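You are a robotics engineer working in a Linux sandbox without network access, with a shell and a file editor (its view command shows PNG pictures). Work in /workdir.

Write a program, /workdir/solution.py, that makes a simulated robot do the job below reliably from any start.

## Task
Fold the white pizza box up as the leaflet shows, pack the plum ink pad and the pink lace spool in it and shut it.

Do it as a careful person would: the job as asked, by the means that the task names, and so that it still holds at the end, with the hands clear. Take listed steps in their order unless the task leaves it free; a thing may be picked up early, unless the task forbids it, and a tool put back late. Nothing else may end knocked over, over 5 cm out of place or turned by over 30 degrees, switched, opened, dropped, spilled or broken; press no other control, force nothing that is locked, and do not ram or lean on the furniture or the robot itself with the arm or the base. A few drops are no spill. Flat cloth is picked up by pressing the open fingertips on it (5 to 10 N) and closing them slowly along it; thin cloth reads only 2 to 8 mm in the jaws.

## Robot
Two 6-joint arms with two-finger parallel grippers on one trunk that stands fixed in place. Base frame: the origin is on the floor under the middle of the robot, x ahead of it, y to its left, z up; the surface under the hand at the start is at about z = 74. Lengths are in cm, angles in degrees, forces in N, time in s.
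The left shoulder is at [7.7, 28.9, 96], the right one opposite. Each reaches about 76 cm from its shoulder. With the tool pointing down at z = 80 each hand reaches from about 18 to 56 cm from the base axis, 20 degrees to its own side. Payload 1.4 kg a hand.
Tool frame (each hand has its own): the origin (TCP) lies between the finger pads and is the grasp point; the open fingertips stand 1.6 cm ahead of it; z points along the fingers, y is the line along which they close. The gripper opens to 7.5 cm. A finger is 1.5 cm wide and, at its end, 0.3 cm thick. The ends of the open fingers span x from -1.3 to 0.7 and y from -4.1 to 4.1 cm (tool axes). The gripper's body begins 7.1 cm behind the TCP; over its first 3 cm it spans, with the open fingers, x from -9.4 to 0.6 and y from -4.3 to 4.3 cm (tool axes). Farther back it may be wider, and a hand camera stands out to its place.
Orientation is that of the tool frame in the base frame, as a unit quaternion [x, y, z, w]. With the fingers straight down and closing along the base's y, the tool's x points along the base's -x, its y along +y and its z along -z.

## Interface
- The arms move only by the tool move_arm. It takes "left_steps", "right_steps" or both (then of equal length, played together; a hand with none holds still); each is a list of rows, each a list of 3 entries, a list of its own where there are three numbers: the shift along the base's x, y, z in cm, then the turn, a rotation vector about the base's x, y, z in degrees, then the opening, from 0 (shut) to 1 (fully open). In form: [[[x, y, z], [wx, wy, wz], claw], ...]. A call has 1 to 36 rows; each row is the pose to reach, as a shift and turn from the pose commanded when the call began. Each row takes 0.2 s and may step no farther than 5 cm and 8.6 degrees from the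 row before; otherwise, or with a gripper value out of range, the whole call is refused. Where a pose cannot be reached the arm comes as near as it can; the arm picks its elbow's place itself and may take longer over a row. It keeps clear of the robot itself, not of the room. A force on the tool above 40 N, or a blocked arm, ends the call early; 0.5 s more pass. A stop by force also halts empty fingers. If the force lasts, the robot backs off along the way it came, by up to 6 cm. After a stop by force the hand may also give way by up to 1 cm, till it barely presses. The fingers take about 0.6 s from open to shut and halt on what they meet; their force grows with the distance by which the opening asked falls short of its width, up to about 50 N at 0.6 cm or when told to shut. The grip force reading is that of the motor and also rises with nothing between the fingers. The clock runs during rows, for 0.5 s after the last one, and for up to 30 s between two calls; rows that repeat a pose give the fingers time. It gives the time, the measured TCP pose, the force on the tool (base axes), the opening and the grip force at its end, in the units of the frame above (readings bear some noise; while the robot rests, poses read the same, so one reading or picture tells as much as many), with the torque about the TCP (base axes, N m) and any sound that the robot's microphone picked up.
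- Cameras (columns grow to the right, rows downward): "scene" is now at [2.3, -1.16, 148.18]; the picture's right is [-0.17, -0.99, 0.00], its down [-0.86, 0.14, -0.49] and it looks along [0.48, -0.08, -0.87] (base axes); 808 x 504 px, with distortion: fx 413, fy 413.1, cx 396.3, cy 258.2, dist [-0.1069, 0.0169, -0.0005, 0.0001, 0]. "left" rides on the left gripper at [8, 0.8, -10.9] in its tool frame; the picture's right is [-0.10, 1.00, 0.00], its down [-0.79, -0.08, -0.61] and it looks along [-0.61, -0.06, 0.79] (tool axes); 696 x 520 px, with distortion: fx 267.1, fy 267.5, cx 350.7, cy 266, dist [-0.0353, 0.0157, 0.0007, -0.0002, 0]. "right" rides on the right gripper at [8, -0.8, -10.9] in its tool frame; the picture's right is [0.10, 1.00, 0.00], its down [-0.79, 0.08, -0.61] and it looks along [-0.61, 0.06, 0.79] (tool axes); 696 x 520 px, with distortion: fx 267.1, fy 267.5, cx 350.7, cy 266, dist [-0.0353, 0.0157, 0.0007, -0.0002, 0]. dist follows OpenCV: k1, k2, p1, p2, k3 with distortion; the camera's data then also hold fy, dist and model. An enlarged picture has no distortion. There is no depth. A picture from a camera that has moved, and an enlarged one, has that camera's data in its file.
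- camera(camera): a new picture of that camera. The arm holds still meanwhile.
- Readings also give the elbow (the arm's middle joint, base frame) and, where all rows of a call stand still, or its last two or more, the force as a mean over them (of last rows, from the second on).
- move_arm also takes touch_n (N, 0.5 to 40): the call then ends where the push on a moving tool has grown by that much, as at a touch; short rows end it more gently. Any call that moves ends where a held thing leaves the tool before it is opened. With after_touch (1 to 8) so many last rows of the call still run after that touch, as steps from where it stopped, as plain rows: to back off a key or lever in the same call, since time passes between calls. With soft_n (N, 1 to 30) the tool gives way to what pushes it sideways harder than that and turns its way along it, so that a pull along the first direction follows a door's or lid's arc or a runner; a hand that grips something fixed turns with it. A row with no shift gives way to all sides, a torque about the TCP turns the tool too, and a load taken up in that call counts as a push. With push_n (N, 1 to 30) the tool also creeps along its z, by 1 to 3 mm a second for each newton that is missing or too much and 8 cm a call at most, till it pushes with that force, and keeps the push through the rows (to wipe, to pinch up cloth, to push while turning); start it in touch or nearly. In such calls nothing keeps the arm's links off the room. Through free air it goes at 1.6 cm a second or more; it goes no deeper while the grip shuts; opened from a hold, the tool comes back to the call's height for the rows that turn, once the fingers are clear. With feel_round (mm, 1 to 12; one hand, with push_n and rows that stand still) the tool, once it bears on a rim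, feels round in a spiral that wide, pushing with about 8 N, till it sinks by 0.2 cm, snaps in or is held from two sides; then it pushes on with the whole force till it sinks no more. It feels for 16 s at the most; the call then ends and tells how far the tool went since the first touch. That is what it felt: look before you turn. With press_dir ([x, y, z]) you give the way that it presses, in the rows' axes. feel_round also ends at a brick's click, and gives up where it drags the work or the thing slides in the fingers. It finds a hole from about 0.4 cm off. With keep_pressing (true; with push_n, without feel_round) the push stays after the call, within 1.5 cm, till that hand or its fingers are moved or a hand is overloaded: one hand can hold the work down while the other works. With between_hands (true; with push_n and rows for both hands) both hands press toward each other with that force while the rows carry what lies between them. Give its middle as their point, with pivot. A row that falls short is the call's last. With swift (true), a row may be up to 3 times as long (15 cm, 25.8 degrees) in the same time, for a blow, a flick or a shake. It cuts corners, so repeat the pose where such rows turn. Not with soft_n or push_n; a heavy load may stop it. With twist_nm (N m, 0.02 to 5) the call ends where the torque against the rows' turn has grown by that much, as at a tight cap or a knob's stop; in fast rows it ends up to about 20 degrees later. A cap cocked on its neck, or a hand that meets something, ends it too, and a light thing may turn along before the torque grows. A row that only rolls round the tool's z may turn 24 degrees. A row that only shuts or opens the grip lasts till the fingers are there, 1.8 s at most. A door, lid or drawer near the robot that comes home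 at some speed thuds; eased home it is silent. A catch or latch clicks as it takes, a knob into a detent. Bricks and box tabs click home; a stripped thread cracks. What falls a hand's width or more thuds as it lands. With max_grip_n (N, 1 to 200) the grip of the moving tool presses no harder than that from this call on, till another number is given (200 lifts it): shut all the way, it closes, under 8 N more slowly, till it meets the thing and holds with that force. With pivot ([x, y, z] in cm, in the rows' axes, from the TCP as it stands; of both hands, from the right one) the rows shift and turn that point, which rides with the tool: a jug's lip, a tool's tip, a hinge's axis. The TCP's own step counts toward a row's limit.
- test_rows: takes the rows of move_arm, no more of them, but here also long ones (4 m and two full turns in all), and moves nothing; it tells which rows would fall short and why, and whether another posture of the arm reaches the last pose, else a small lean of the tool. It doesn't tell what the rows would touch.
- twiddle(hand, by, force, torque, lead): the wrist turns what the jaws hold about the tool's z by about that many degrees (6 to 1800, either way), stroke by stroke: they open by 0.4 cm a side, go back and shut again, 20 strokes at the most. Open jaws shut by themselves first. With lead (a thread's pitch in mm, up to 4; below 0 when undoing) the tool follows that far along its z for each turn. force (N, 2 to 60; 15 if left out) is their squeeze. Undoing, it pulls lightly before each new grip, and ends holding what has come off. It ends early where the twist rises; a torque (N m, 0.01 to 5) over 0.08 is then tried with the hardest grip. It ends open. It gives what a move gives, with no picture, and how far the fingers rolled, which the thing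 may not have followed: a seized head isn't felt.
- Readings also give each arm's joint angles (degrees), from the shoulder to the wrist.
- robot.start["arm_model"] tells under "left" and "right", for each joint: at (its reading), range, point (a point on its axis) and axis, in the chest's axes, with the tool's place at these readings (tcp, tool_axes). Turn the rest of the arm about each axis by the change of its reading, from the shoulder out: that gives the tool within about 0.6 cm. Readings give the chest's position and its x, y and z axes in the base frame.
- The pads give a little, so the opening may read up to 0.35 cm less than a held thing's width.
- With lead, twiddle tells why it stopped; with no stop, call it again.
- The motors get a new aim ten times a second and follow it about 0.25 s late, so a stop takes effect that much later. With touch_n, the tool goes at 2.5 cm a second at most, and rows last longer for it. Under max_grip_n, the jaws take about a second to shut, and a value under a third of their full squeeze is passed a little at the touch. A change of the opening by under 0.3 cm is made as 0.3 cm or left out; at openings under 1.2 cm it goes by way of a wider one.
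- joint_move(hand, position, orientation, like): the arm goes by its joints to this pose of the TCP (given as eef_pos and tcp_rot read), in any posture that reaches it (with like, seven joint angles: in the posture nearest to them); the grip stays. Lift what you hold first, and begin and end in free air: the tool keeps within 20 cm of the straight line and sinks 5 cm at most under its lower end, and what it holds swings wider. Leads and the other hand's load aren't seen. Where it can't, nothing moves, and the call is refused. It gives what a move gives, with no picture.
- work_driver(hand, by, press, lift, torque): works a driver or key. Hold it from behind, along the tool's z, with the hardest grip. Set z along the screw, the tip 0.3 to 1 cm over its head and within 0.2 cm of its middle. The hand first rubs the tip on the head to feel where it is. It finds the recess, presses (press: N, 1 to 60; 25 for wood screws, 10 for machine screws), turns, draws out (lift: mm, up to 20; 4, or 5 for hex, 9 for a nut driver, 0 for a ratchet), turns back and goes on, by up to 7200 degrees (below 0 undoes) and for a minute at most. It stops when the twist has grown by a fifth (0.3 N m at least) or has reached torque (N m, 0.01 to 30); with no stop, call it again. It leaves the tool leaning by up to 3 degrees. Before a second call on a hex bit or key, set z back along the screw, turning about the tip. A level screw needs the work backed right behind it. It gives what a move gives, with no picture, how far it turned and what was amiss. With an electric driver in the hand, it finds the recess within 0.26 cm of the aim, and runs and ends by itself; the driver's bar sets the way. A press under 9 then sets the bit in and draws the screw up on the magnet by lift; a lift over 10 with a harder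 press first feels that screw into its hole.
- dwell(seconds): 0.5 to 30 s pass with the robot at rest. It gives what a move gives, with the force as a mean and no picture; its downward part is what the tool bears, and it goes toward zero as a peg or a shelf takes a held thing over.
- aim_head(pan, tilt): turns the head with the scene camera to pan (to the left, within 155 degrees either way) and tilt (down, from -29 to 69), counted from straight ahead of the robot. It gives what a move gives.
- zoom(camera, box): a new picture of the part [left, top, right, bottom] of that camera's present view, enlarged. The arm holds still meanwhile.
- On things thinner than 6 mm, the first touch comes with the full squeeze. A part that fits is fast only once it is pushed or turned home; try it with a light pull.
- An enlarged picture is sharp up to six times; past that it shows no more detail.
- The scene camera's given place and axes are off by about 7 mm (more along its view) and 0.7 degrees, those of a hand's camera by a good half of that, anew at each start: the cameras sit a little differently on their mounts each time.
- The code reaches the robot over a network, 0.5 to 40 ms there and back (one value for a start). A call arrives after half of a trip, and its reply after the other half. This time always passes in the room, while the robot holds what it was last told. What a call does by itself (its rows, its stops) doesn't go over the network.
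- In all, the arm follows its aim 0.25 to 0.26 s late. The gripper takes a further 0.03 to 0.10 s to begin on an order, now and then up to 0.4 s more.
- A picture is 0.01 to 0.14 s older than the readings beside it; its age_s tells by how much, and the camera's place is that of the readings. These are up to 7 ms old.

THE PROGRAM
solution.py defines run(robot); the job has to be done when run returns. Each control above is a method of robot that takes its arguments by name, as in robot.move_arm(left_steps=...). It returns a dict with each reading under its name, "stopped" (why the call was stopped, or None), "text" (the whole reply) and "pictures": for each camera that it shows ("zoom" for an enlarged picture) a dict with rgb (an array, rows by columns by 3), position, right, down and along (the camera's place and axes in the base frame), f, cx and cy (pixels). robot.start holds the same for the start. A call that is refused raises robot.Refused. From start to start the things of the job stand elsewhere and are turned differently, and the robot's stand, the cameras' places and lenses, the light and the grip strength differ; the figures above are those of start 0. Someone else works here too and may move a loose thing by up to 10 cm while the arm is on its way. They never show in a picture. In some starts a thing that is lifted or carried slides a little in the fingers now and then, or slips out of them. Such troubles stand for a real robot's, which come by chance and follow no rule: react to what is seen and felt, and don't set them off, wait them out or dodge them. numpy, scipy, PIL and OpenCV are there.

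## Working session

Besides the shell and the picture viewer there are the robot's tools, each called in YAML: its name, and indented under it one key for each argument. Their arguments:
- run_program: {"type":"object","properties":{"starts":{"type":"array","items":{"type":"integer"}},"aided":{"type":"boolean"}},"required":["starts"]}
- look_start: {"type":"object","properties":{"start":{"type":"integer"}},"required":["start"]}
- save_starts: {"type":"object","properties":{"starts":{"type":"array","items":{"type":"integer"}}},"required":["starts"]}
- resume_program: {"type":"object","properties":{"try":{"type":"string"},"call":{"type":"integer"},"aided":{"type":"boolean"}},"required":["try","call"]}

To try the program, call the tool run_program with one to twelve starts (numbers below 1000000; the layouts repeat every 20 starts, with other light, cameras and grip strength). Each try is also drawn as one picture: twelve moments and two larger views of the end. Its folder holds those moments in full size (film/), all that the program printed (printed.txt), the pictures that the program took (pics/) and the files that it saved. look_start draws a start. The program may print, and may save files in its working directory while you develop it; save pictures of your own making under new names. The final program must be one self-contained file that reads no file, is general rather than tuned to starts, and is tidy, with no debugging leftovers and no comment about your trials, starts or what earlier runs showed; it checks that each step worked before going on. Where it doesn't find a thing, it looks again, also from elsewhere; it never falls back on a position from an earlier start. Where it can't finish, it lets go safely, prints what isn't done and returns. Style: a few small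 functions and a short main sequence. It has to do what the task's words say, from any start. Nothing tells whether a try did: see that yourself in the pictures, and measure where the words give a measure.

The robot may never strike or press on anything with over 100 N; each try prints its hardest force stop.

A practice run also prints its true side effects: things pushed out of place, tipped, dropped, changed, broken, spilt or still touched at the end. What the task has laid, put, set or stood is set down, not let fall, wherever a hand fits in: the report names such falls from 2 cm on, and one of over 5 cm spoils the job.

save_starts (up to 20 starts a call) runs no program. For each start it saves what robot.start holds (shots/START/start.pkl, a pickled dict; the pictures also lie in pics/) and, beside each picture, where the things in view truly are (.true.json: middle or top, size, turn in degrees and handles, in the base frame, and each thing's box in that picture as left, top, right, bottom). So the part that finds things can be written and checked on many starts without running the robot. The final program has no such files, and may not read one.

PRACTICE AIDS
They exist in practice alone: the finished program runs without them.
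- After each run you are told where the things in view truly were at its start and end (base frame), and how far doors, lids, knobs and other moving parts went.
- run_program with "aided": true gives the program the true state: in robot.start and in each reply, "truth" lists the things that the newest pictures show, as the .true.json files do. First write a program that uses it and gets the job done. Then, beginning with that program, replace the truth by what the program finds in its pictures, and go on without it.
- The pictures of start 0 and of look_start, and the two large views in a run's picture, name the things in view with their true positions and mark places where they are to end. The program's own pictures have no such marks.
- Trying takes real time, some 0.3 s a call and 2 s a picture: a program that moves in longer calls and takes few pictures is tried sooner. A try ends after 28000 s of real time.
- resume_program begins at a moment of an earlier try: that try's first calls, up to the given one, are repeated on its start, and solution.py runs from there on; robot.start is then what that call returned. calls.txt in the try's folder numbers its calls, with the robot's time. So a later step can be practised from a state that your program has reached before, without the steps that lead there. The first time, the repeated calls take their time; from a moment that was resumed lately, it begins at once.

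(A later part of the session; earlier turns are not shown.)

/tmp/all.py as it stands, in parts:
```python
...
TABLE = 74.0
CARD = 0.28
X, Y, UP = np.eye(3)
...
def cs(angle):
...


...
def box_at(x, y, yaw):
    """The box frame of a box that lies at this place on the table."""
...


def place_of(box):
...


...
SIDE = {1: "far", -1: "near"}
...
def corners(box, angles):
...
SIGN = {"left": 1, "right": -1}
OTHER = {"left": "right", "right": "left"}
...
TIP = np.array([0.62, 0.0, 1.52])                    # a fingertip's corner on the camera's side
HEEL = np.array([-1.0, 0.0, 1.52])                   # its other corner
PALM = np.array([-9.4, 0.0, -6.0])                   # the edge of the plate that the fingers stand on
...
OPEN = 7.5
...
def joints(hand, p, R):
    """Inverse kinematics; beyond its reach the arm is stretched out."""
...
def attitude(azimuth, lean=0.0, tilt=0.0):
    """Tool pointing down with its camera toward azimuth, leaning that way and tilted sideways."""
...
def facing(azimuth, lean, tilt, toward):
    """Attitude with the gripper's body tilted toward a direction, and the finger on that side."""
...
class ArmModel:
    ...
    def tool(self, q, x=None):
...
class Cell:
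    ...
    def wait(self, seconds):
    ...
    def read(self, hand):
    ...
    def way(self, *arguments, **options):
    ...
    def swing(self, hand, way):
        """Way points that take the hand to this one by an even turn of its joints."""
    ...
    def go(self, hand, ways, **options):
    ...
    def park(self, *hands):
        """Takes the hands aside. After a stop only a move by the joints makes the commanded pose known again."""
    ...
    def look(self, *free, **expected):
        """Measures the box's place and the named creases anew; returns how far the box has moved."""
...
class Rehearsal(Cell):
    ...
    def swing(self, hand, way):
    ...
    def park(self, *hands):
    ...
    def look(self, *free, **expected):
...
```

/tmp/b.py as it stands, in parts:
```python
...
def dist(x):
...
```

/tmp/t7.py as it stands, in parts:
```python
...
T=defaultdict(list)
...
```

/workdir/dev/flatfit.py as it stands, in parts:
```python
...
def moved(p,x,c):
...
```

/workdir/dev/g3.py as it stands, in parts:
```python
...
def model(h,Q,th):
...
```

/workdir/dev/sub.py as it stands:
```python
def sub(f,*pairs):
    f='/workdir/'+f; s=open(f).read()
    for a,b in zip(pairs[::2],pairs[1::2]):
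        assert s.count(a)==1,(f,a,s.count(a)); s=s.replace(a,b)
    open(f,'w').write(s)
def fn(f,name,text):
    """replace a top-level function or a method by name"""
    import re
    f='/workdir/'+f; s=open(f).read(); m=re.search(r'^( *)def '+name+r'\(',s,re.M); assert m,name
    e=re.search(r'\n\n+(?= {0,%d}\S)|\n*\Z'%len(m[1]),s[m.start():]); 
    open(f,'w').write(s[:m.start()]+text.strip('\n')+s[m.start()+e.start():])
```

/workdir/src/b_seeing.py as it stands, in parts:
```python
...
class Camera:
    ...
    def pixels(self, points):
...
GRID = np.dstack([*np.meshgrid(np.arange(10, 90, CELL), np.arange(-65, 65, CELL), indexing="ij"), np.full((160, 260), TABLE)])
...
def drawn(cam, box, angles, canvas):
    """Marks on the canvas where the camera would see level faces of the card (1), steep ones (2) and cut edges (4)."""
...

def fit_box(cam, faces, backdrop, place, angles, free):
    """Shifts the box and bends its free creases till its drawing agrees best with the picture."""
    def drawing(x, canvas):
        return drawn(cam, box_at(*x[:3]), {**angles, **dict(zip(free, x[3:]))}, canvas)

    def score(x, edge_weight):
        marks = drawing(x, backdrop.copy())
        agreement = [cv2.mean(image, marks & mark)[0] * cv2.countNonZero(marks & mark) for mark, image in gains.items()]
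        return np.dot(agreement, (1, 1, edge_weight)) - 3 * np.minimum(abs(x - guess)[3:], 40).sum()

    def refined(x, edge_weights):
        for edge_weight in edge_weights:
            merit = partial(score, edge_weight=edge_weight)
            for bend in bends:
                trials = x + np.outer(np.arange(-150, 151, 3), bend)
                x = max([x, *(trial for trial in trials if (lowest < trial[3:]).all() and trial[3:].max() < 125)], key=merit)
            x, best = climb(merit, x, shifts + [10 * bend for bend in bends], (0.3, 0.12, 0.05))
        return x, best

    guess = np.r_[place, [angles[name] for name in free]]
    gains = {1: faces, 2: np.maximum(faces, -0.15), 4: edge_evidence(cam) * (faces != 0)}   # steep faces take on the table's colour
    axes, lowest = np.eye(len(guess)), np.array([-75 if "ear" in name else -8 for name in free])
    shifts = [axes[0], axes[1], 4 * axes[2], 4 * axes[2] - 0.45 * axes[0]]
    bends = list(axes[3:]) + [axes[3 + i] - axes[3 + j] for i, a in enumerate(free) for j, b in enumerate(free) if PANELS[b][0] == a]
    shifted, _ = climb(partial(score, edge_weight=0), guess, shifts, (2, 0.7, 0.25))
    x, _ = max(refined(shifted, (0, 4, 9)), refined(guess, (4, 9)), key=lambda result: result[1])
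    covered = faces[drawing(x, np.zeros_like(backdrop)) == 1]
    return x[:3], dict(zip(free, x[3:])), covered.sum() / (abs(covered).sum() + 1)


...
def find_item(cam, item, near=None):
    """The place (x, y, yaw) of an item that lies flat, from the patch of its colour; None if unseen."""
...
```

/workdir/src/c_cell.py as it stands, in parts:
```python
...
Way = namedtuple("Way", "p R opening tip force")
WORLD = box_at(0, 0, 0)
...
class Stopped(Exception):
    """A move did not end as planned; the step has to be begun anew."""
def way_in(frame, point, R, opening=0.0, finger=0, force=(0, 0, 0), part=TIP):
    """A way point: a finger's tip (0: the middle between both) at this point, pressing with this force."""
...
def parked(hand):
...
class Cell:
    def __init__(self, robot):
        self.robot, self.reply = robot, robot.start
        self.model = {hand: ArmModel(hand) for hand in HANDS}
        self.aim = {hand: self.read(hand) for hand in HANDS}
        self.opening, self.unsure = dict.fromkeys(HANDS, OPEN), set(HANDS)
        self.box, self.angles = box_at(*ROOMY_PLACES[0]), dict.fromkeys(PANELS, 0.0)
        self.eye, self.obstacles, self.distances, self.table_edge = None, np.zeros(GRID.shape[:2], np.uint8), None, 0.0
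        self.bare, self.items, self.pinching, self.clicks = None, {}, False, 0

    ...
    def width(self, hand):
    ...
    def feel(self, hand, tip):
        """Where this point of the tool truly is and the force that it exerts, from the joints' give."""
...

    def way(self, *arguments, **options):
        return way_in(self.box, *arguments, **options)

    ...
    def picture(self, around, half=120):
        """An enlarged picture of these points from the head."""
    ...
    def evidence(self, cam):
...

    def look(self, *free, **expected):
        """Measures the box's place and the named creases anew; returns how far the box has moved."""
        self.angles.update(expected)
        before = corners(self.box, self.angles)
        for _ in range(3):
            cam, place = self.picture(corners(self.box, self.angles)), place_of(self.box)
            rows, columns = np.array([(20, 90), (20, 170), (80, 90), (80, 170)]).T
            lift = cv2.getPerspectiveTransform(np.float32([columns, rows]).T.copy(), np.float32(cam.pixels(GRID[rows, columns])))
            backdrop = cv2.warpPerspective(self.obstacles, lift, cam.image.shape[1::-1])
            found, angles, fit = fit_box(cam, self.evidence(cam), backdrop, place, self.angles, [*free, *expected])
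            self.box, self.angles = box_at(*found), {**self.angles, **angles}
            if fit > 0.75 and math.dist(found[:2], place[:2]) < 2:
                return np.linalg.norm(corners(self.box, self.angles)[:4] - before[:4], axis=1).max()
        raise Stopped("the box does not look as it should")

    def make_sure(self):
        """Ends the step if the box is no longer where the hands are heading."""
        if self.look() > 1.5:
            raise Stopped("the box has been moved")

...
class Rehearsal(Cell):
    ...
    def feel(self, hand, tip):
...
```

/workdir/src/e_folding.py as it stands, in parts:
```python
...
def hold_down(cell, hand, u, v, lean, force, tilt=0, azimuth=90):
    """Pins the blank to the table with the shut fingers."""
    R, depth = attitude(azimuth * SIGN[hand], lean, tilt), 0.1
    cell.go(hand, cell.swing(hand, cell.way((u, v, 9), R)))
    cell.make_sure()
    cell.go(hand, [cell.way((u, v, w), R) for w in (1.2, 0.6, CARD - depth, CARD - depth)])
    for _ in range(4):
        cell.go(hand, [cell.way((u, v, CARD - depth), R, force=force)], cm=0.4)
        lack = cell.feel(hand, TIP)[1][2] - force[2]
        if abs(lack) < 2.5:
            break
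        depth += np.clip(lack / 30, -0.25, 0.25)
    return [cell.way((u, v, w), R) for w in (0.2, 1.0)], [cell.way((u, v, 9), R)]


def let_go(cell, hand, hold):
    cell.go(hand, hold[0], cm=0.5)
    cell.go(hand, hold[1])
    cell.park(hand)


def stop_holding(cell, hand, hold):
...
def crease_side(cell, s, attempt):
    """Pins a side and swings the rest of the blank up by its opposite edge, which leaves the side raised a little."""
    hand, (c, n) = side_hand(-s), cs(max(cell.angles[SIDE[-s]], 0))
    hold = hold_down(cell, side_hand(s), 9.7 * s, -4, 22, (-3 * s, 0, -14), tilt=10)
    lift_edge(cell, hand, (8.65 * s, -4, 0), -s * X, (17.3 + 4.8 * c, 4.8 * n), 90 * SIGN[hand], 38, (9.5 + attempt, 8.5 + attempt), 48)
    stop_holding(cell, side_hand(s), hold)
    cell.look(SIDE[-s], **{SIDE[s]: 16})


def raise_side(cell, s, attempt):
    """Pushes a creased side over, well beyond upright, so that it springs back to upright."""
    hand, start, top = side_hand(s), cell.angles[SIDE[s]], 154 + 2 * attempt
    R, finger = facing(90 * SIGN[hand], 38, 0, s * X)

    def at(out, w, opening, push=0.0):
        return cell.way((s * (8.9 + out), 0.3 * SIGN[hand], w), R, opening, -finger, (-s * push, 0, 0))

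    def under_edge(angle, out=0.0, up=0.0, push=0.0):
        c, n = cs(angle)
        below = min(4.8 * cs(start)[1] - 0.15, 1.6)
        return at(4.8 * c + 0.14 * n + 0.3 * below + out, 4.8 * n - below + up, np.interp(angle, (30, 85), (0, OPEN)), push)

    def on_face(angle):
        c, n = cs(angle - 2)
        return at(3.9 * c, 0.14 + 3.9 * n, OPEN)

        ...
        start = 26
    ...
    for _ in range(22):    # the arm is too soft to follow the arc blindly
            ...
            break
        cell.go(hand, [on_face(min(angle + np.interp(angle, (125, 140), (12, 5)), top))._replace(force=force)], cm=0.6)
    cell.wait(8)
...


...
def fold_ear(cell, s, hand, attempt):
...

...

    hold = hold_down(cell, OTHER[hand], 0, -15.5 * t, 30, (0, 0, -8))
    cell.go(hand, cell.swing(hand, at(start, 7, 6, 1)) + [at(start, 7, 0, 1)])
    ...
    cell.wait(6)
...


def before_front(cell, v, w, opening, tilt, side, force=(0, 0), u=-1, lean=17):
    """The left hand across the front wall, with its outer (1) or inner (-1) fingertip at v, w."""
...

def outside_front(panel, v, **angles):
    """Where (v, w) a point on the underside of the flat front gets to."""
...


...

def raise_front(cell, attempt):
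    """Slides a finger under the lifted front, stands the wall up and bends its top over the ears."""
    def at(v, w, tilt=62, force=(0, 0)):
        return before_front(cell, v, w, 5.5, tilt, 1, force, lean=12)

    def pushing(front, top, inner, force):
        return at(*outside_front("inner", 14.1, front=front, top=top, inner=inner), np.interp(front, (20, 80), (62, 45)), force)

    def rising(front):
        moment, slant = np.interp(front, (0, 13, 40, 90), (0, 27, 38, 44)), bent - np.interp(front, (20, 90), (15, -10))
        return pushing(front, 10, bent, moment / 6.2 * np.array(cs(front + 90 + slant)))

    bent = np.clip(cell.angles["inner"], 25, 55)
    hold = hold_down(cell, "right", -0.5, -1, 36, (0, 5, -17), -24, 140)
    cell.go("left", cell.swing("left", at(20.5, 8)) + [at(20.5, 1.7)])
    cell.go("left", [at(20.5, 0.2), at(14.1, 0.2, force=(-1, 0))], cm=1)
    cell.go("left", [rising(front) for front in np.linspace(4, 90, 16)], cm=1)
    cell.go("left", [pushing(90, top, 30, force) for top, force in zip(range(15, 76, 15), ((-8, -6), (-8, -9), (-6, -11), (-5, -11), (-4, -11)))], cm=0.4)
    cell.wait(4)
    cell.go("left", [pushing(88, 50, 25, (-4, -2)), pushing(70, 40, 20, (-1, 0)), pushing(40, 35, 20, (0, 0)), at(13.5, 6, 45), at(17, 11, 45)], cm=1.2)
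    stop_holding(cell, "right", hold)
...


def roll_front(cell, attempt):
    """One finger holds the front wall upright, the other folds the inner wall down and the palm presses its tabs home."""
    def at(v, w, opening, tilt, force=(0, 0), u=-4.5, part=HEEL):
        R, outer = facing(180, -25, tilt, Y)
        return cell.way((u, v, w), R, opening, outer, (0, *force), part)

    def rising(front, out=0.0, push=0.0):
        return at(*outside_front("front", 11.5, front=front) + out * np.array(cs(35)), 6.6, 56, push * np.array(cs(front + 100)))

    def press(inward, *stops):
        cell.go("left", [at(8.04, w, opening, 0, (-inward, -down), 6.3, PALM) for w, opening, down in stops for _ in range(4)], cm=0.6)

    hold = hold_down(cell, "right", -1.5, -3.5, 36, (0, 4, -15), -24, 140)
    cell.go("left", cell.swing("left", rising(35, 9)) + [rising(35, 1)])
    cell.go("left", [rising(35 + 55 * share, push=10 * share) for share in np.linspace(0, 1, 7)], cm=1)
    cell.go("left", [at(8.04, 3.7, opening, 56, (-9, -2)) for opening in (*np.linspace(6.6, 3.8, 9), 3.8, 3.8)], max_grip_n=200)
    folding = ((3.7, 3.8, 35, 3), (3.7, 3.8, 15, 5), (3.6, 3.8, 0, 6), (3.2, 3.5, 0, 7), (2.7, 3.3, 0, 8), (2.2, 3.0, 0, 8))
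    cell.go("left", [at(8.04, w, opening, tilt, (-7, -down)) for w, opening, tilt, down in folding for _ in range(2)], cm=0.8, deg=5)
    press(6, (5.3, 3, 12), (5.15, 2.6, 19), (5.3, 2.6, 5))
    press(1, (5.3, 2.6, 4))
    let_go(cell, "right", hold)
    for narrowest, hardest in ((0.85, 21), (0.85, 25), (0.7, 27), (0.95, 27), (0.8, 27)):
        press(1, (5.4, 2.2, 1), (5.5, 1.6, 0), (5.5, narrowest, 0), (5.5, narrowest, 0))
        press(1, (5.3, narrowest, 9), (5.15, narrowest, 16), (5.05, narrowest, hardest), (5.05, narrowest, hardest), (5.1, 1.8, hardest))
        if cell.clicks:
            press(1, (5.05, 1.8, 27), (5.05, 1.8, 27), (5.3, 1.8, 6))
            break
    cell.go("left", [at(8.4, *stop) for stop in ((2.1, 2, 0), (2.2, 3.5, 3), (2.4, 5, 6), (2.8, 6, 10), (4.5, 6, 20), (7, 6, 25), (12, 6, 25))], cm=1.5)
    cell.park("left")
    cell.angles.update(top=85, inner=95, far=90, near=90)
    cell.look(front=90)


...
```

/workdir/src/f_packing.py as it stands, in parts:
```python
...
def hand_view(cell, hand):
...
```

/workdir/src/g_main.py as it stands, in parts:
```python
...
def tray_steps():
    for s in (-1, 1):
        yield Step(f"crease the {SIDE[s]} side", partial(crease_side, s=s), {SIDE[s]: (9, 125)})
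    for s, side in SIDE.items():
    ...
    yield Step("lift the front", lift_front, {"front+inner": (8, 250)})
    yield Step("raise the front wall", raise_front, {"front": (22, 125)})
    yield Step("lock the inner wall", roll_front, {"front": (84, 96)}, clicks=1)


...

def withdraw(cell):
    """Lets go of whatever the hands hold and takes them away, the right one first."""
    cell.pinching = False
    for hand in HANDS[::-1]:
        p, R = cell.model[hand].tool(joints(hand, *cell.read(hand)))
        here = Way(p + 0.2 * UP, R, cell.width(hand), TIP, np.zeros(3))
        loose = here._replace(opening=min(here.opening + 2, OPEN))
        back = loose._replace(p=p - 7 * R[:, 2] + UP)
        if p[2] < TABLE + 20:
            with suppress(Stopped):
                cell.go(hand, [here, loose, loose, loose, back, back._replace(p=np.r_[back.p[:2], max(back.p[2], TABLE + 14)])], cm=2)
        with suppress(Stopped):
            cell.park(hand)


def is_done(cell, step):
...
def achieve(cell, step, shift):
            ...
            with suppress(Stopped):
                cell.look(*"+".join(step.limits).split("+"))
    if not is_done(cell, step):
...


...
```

```bash
cd /workdir && python3 - <<'E'
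exec(open('/workdir/dev/sub.py').read())
f='src/e_folding.py'
sub(f,'''    R, depth = attitude(azimuth * SIGN[hand], lean, tilt), 0.1
''','''    R, depth, cell.holder = attitude(azimuth * SIGN[hand], lean, tilt), 0.1, hand
''','''    cell.go(hand, hold[1])
    cell.park(hand)
''','''    cell.go(hand, hold[1])
    cell.park(hand)
    cell.holder = "left"
''','9.7 * s, -4, 22, (-3 * s, 0, -14), tilt=10)','9.7 * s, -4, 36, (-3 * s, 0, -14), tilt=10)',
'(9.5 + attempt, 8.5 + attempt), 48)','(9.5 + attempt, 8.5 + attempt), 44 + 2 * s)',
'''cell.angles[SIDE[s]], 154 + 2 * attempt
    R, finger = facing(90 * SIGN[hand], 38, 0, s * X)

    def at(out, w, opening, push=0.0):
''','''cell.angles[SIDE[s]], 153.5 + 2 * attempt

    def at(out, w, opening, push=0.0, tilt=0.0):
        R, finger = facing(90 * SIGN[hand], 38, tilt, s * X)
''','return at(3.9 * c, 0.14 + 3.9 * n, OPEN)','return at(3.9 * c, 0.14 + 3.9 * n, OPEN, tilt=np.interp(angle, (95, 140), (0, 8)))',
'''        cell.go(hand, [on_face(min(''','''        force = cell.box[1] @ (force @ cell.box[1] * [1, 0, 1])
        cell.go(hand, [on_face(min(''',
'0, -15.5 * t, 30,','0, -16.5 * t, 30,')
fn(f,'raise_front','''
def raise_front(cell, attempt):
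    """Slides a finger under the lifted edge and on under the front wall, and stands that up."""
    def at(v, w, tilt=62, force=(0, 0)):
        return before_front(cell, v, w, 6, tilt, 1, force, lean=12)

    def rising(front, share=1.0):
        r, moment = np.interp(front, (8, 35), (6.0, 4.1)), np.interp(front, (0, 13, 40, 90), (0, 25, 35, 40))
        force = share * moment / r * np.array(cs(front + 90 + np.interp(front, (25, 45), (25, 5))))
        return at(*outside_front(front, r), np.interp(front, (25, 80), (62, 45)), force)

    hold = hold_down(cell, "right", -0.5, -1, 36, (0, 5, -17), -24, 140)
    cell.go("left", cell.swing("left", at(21, 8)) + [at(21, 1.7)])
    cell.go("left", [at(21, 0.1, force=(0, -1 - attempt)), at(17, 0.1, force=(-1, -1 - attempt)), at(14.1, 0.1, force=(-2, 0))], cm=1)
    cell.go("left", [rising(front) for front in np.linspace(5, 92, 18)], cm=1)
    cell.wait(7)
    cell.go("left", [rising(80, 0.4), rising(60, 0), rising(40, 0), at(17, 6, 55), at(21, 11, 45)], cm=1.2)
    stop_holding(cell, "right", hold)
    cell.look("inner", front=48)
''')
fn(f,'outside_front','''
def outside_front(front, r):
    """The point (v, w) on the front wall's outside that lies r from its foot."""
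    c, n = cs(front)
    return 7.9 + r * c + CARD / 2 * n, CARD / 2 + r * n - CARD / 2 * c
''')
fn(f,'roll_front','''
def roll_front(cell, attempt):
    """One finger backs the front wall, the other sweeps the inner wall over and down, and the palm presses its tabs home."""
    def at(v, w, opening, tilt, force=(0, 0), u=-4.5, part=HEEL):
        R, outer = facing(180, np.interp(tilt, (10, 50), (-25, -5)), tilt, Y)
        return cell.way((u, v, w), R, opening, outer, (0, *force), part)

    def press(inward, *stops):
        cell.go("left", [at(8.04, w, opening, 0, (-inward, -down), 6.3, PALM) for w, opening, down in stops for _ in range(4)], cm=0.6)

    sweep = ((3.3, 4.7, 62, (-10, -4)), (3.3, 4.5, 45, (-8, -7)), (3.3, 4.1, 30, (-7, -8)), (3.3, 3.7, 15, (-7, -8)),
             (3.2, 3.4, 0, (-7, -8)), (2.7, 3.3, 0, (-7, -8)), (2.2, 3.0, 0, (-7, -8)))
    hold = hold_down(cell, "right", -1.5, -3.5, 36, (0, 4, -15), -24, 140)
    cell.go("left", cell.swing("left", at(22, 8, 4, 56)) + [at(20, 2.2, 4, 62)], max_grip_n=200)
    cell.go("left", [at(15.5, 2.2, 4, 62, (-1, 0)), at(12, 2.9, 4.4, 62, (-4, 0)), at(9.5, 3.3, 4.7, 62, (-6, -1)), at(8.04, *sweep[0])], cm=0.8)
    cell.go("left", [at(8.04, *stop) for stop in sweep[1:] for _ in range(2)], cm=0.8, deg=5)
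    cell.expect("left", at(8.04, *sweep[-1]), 1.4)
    press(6, (5.3, 3, 12), (5.15, 2.6, 19), (5.3, 2.6, 5))
    press(1, (5.3, 2.6, 4))
    let_go(cell, "right", hold)
    for narrowest, hardest in ((0.85, 21), (0.85, 25), (0.7, 27), (0.95, 27), (0.8, 27)):
        press(1, (5.4, 2.2, 1), (5.5, 1.6, 0), (5.5, narrowest, 0), (5.5, narrowest, 0))
        press(1, (5.3, narrowest, 9), (5.15, narrowest, 16), (5.05, narrowest, hardest), (5.05, narrowest, hardest), (5.1, 1.8, hardest))
        if cell.clicks:
            press(1, (5.05, 1.8, 27), (5.05, 1.8, 27), (5.3, 1.8, 6))
            break
    cell.go("left", [at(8.4, *stop) for stop in ((2.1, 2, 0), (2.2, 3.5, 3), (2.4, 5, 6), (2.8, 6, 10))]
            + [cell.way((-4.5, 8.4, w), at(0, 0, 0, 10).R, 6) for w in ()], cm=1.5)
    cell.park("left")
''')
E
grep -n "at(8.4" -A4 bak/src_084/e_folding.py
```

```text
201:    cell.go("left", [at(8.4, *stop) for stop in ((2.1, 2, 0), (2.2, 3.5, 3), (2.4, 5, 6), (2.8, 6, 10), (4.5, 6, 20), (7, 6, 25), (12, 6, 25))], cm=1.5)
202-    cell.park("left")
203-    cell.angles.update(top=85, inner=95, far=90, near=90)
204-    cell.look(front=90)
205-
```

```bash
cd /workdir && python3 - <<'E'
exec(open('/workdir/dev/sub.py').read())
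sub('src/e_folding.py','''(2.8, 6, 10))]
            + [cell.way((-4.5, 8.4, w), at(0, 0, 0, 10).R, 6) for w in ()], cm=1.5)
    cell.park("left")
''','''(2.8, 6, 10), (4.5, 6, 20), (7, 6, 25), (12, 6, 25))], cm=1.5)
    cell.park("left")
    cell.angles.update(top=85, inner=95, far=90, near=90)
    cell.look(front=90)
''')
f='src/c_cell.py'
sub(f,'self.bare, self.items, self.pinching, self.clicks = None, {}, False, 0','self.bare, self.items, self.holder, self.pinching, self.clicks = None, {}, "left", False, 0',
'''    def way(self, *arguments''','''    def expect(self, hand, way, within):
        """Ends the step if something has kept the fingertip from this way point."""
        if math.dist(self.feel(hand, way.tip)[0], way.p + way.R @ way.tip) > within:
            raise Stopped("the hand is not where it should be")

    def way(self, *arguments''')
fn(f,'look','''
    def look(self, *free, **expected):
        """Measures the box's place and the named creases anew; returns how far the box has moved."""
        before, place, angles = corners(self.box, {})[:4], place_of(self.box), {**self.angles, **expected}
        for tries in range(4):
            lost = tries == 1 and fit < 0.9
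            cam = self.picture(corners(box_at(*place), angles), 220 if lost else 120)
            rows, columns = np.array([(20, 90), (20, 170), (80, 90), (80, 170)]).T
            lift = cv2.getPerspectiveTransform(np.float32([columns, rows]).T.copy(), np.float32(cam.pixels(GRID[rows, columns])))
            faces, backdrop = self.evidence(cam), cv2.warpPerspective(self.obstacles, lift, cam.image.shape[1::-1])
            if lost:
                place, angles = search_box(cam, faces, backdrop, place_of(self.box), {**self.angles, **expected}), {**self.angles, **expected}
            found, bent, fit = fit_box(cam, faces, backdrop, place, angles, [*free, *expected])
            settled, place, angles = math.dist(found[:2], place[:2]) < 2 and not lost, found, {**angles, **bent}
            if settled and fit > 0.8:
                self.box, self.angles = box_at(*place), angles
                return np.linalg.norm(corners(self.box, {})[:4] - before, axis=1).max()
        raise Stopped("the box does not look as it should")
''')
sub('src/b_seeing.py','''def fit_box(''','''def search_box(cam, faces, backdrop, place, angles):
    """Where round this place the box's drawing covers the most card."""
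    def cover(x):
        return faces[drawn(cam, box_at(*x), angles, backdrop.copy()) == 1].sum()

    shifts = np.arange(-12, 13, 3)
    return max((place + (x, y, yaw) for x in shifts for y in shifts for yaw in range(-30, 31, 15)), key=cover)


def fit_box(''')
fn('src/g_main.py','withdraw','''
def withdraw(cell):
    """Lets go of whatever the hands hold and takes them away, last the one that holds the box."""
    for hand in (OTHER[cell.holder], cell.holder):
        p, R = cell.model[hand].tool(joints(hand, *cell.read(hand)))
        here = Way(p + 0.2 * UP, R, cell.width(hand), TIP, np.zeros(3))
        loose = here._replace(opening=min(here.opening + 2, OPEN))
        back = loose._replace(p=p - 7 * R[:, 2] + UP)
        if math.dist(p, parked(hand).p) > 5:
            with suppress(Stopped):
                cell.go(hand, [here, loose, loose, loose, back, back._replace(p=np.r_[back.p[:2], max(back.p[2], TABLE + 14)])], cm=2)
        with suppress(Stopped):
            cell.park(hand)
    cell.holder, cell.pinching = "left", False
''')
sub('src/g_main.py','{SIDE[s]: (9, 125)}','{SIDE[s]: (7.5 + 1.5 * s, 125)}','{"front": (22, 125)}','{"front": (25, 125), "front+front+inner": (76, 400)}',
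 'cell.look(*"+".join(step.limits).split("+"))','cell.look(*dict.fromkeys("+".join(step.limits).split("+")))')
fn('src/f_packing.py','locate','''
def views(cell, item):
    """Pictures of the item's side of the table, then of the rest of it, then from the hands."""
    s = SIGN[item.hand]
    for sides in ((12 * s, 52 * s), (-22, 22), (-12 * s, -52 * s)):
        yield cell.picture(np.array([(x, y, TABLE) for x in (22, 62) for y in sides]))
    for hand, way in (("left", cell.way((0, 4, 15), attitude(90, 10), OPEN)),
                      (item.hand, way_in(WORLD, (36, 38 * s, 17), attitude(180, 10), OPEN))):
        cell.go(hand, cell.swing(hand, way) + [way])
        view = hand_view(cell, hand)
        cell.park(hand)
        yield view


def locate(cell, item):
    for view in views(cell, item):
        place = find_item(view, item)
        if place is not None:
            cell.items[item.name] = (item, place)
            return place
    raise Stopped(f"the {item.name} is not in sight")
''')
E
python3 dev/room.py .; grep -h "look.*fit" runs/08[34]_start2[34]/trace.txt runs/077*/trace.txt | sed 's/.*fit \([0-9.]*\).*/\1/' | sort -n | head -20 | tr '\n' ' '
```

```text
far table
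   crease the near side        [44. 14.  5.] table 1.9 arms 1.2
   crease the far side         [44. 12. 16.] 
   stand the far side up       [ 39.   6. -16.] table 1.4 arms 0.0
   stand the near side up      [43.  1.  5.] arms -0.5
   fold the far front ear in   [43.  1.  5.] arms 1.6
   fold the near front ear in  [43.  1.  5.] 
   fold the far back ear in    [43.  1.  5.] joints 2.0 arms 1.7
   fold the near back ear in   [43.  1.  5.] 
   lift the front              [43.  1.  5.] 
   raise the front wall        [43.  1.  5.] 
   lock the inner wall         [43.  1.  5.] 
   raise the back wall         [43.  3. -8.] 
   fold the near wing in       [ 49.  11. -10.] 
   fold the far wing in        [ 42.  11. -18.] 
   fold the flap in            [45. 13.  4.] arms 1.5
   shut                        [43. 12.  3.] 
near leaflet
   crease the near side        [32.  3.  9.] things 1.1 trunk 1.2
   crease the far side         [34.  3.  4.] things 1.4 trunk 1.4
   stand the far side up       [29.  3.  4.] 
   stand the near side up      [37. 16. -1.] things 0.5 trunk 0.8 arms 0.2
   fold the far front ear in   [31. 19. -9.] arms 1.7
   fold the near front ear in  [31. 19. -9.] 
   fold the far back ear in    [30. 12. 10.] arms 1.4
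   fold the near back ear in   [30. 10. 10.] 
   lift the front              [34. 10. -5.] 
   raise the front wall        [34. 10. -5.] 
   lock the inner wall         [34. 10. -5.] trunk 1.8
   raise the back wall         [34. 10. -1.] 
   fold the near wing in       [35. 22.  9.] 
   fold the far wing in        [ 32.  21. -10.] 
   fold the flap in            [34. 14.  7.] arms 1.9
   shut                        [34. 14.  7.] 
0.86 0.87 0.88 0.88 0.89 0.89 0.89 0.90 0.90 0.90 0.90 0.90 0.90 0.90 0.90 0.90 0.90 0.91 0.91 0.91 
```

```bash
cd /workdir && wc -l src/*.py && ls dev && ls runs | tail -8
```

```text
  248 src/a_geometry.py
  294 src/b_seeing.py
  277 src/c_cell.py
   76 src/d_survey.py
  392 src/e_folding.py
  131 src/f_packing.py
  129 src/g_main.py
 1547 total
ang.py
b.py
body.npz
boxm.py
build.sh
cal.py
chk.py
coll.npy
collfit.py
debug.py
e1.py
e10.py
e11.py
e12.py
e13.py
e14.py
e15.py
e16.py
e17.py
e18.py
e19.py
e2.py
e20.py
e21.py
e22.py
e23.py
e24.py
e25.py
e26.py
e27.py
e28.py
e29.py
e3.py
e30.py
e31.py
e32.py
e33.py
e34.py
e35.py
e36.py
e37.py
e38.py
e39.py
e4.py
e40.py
e41.py
e42.py
e43.py
e5.py
e6.py
e7.py
e8.py
e9.py
errm.py
evalfit.py
evalitem.py
flatfit.py
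fmap.py
g3.py
kin.py
last.py
load.py
mk.py
mot.py
reach.py
rig.py
room.py
steps.py
sub.py
swings.py
tr.sh
viz.py
wd.py
x1.py
x2.py
x3.py
x4.py
x5.py
x6.py
081_start24
082_start24
083_start23
083_start24
084_start23
084_start26
085_start26
086_start26
```

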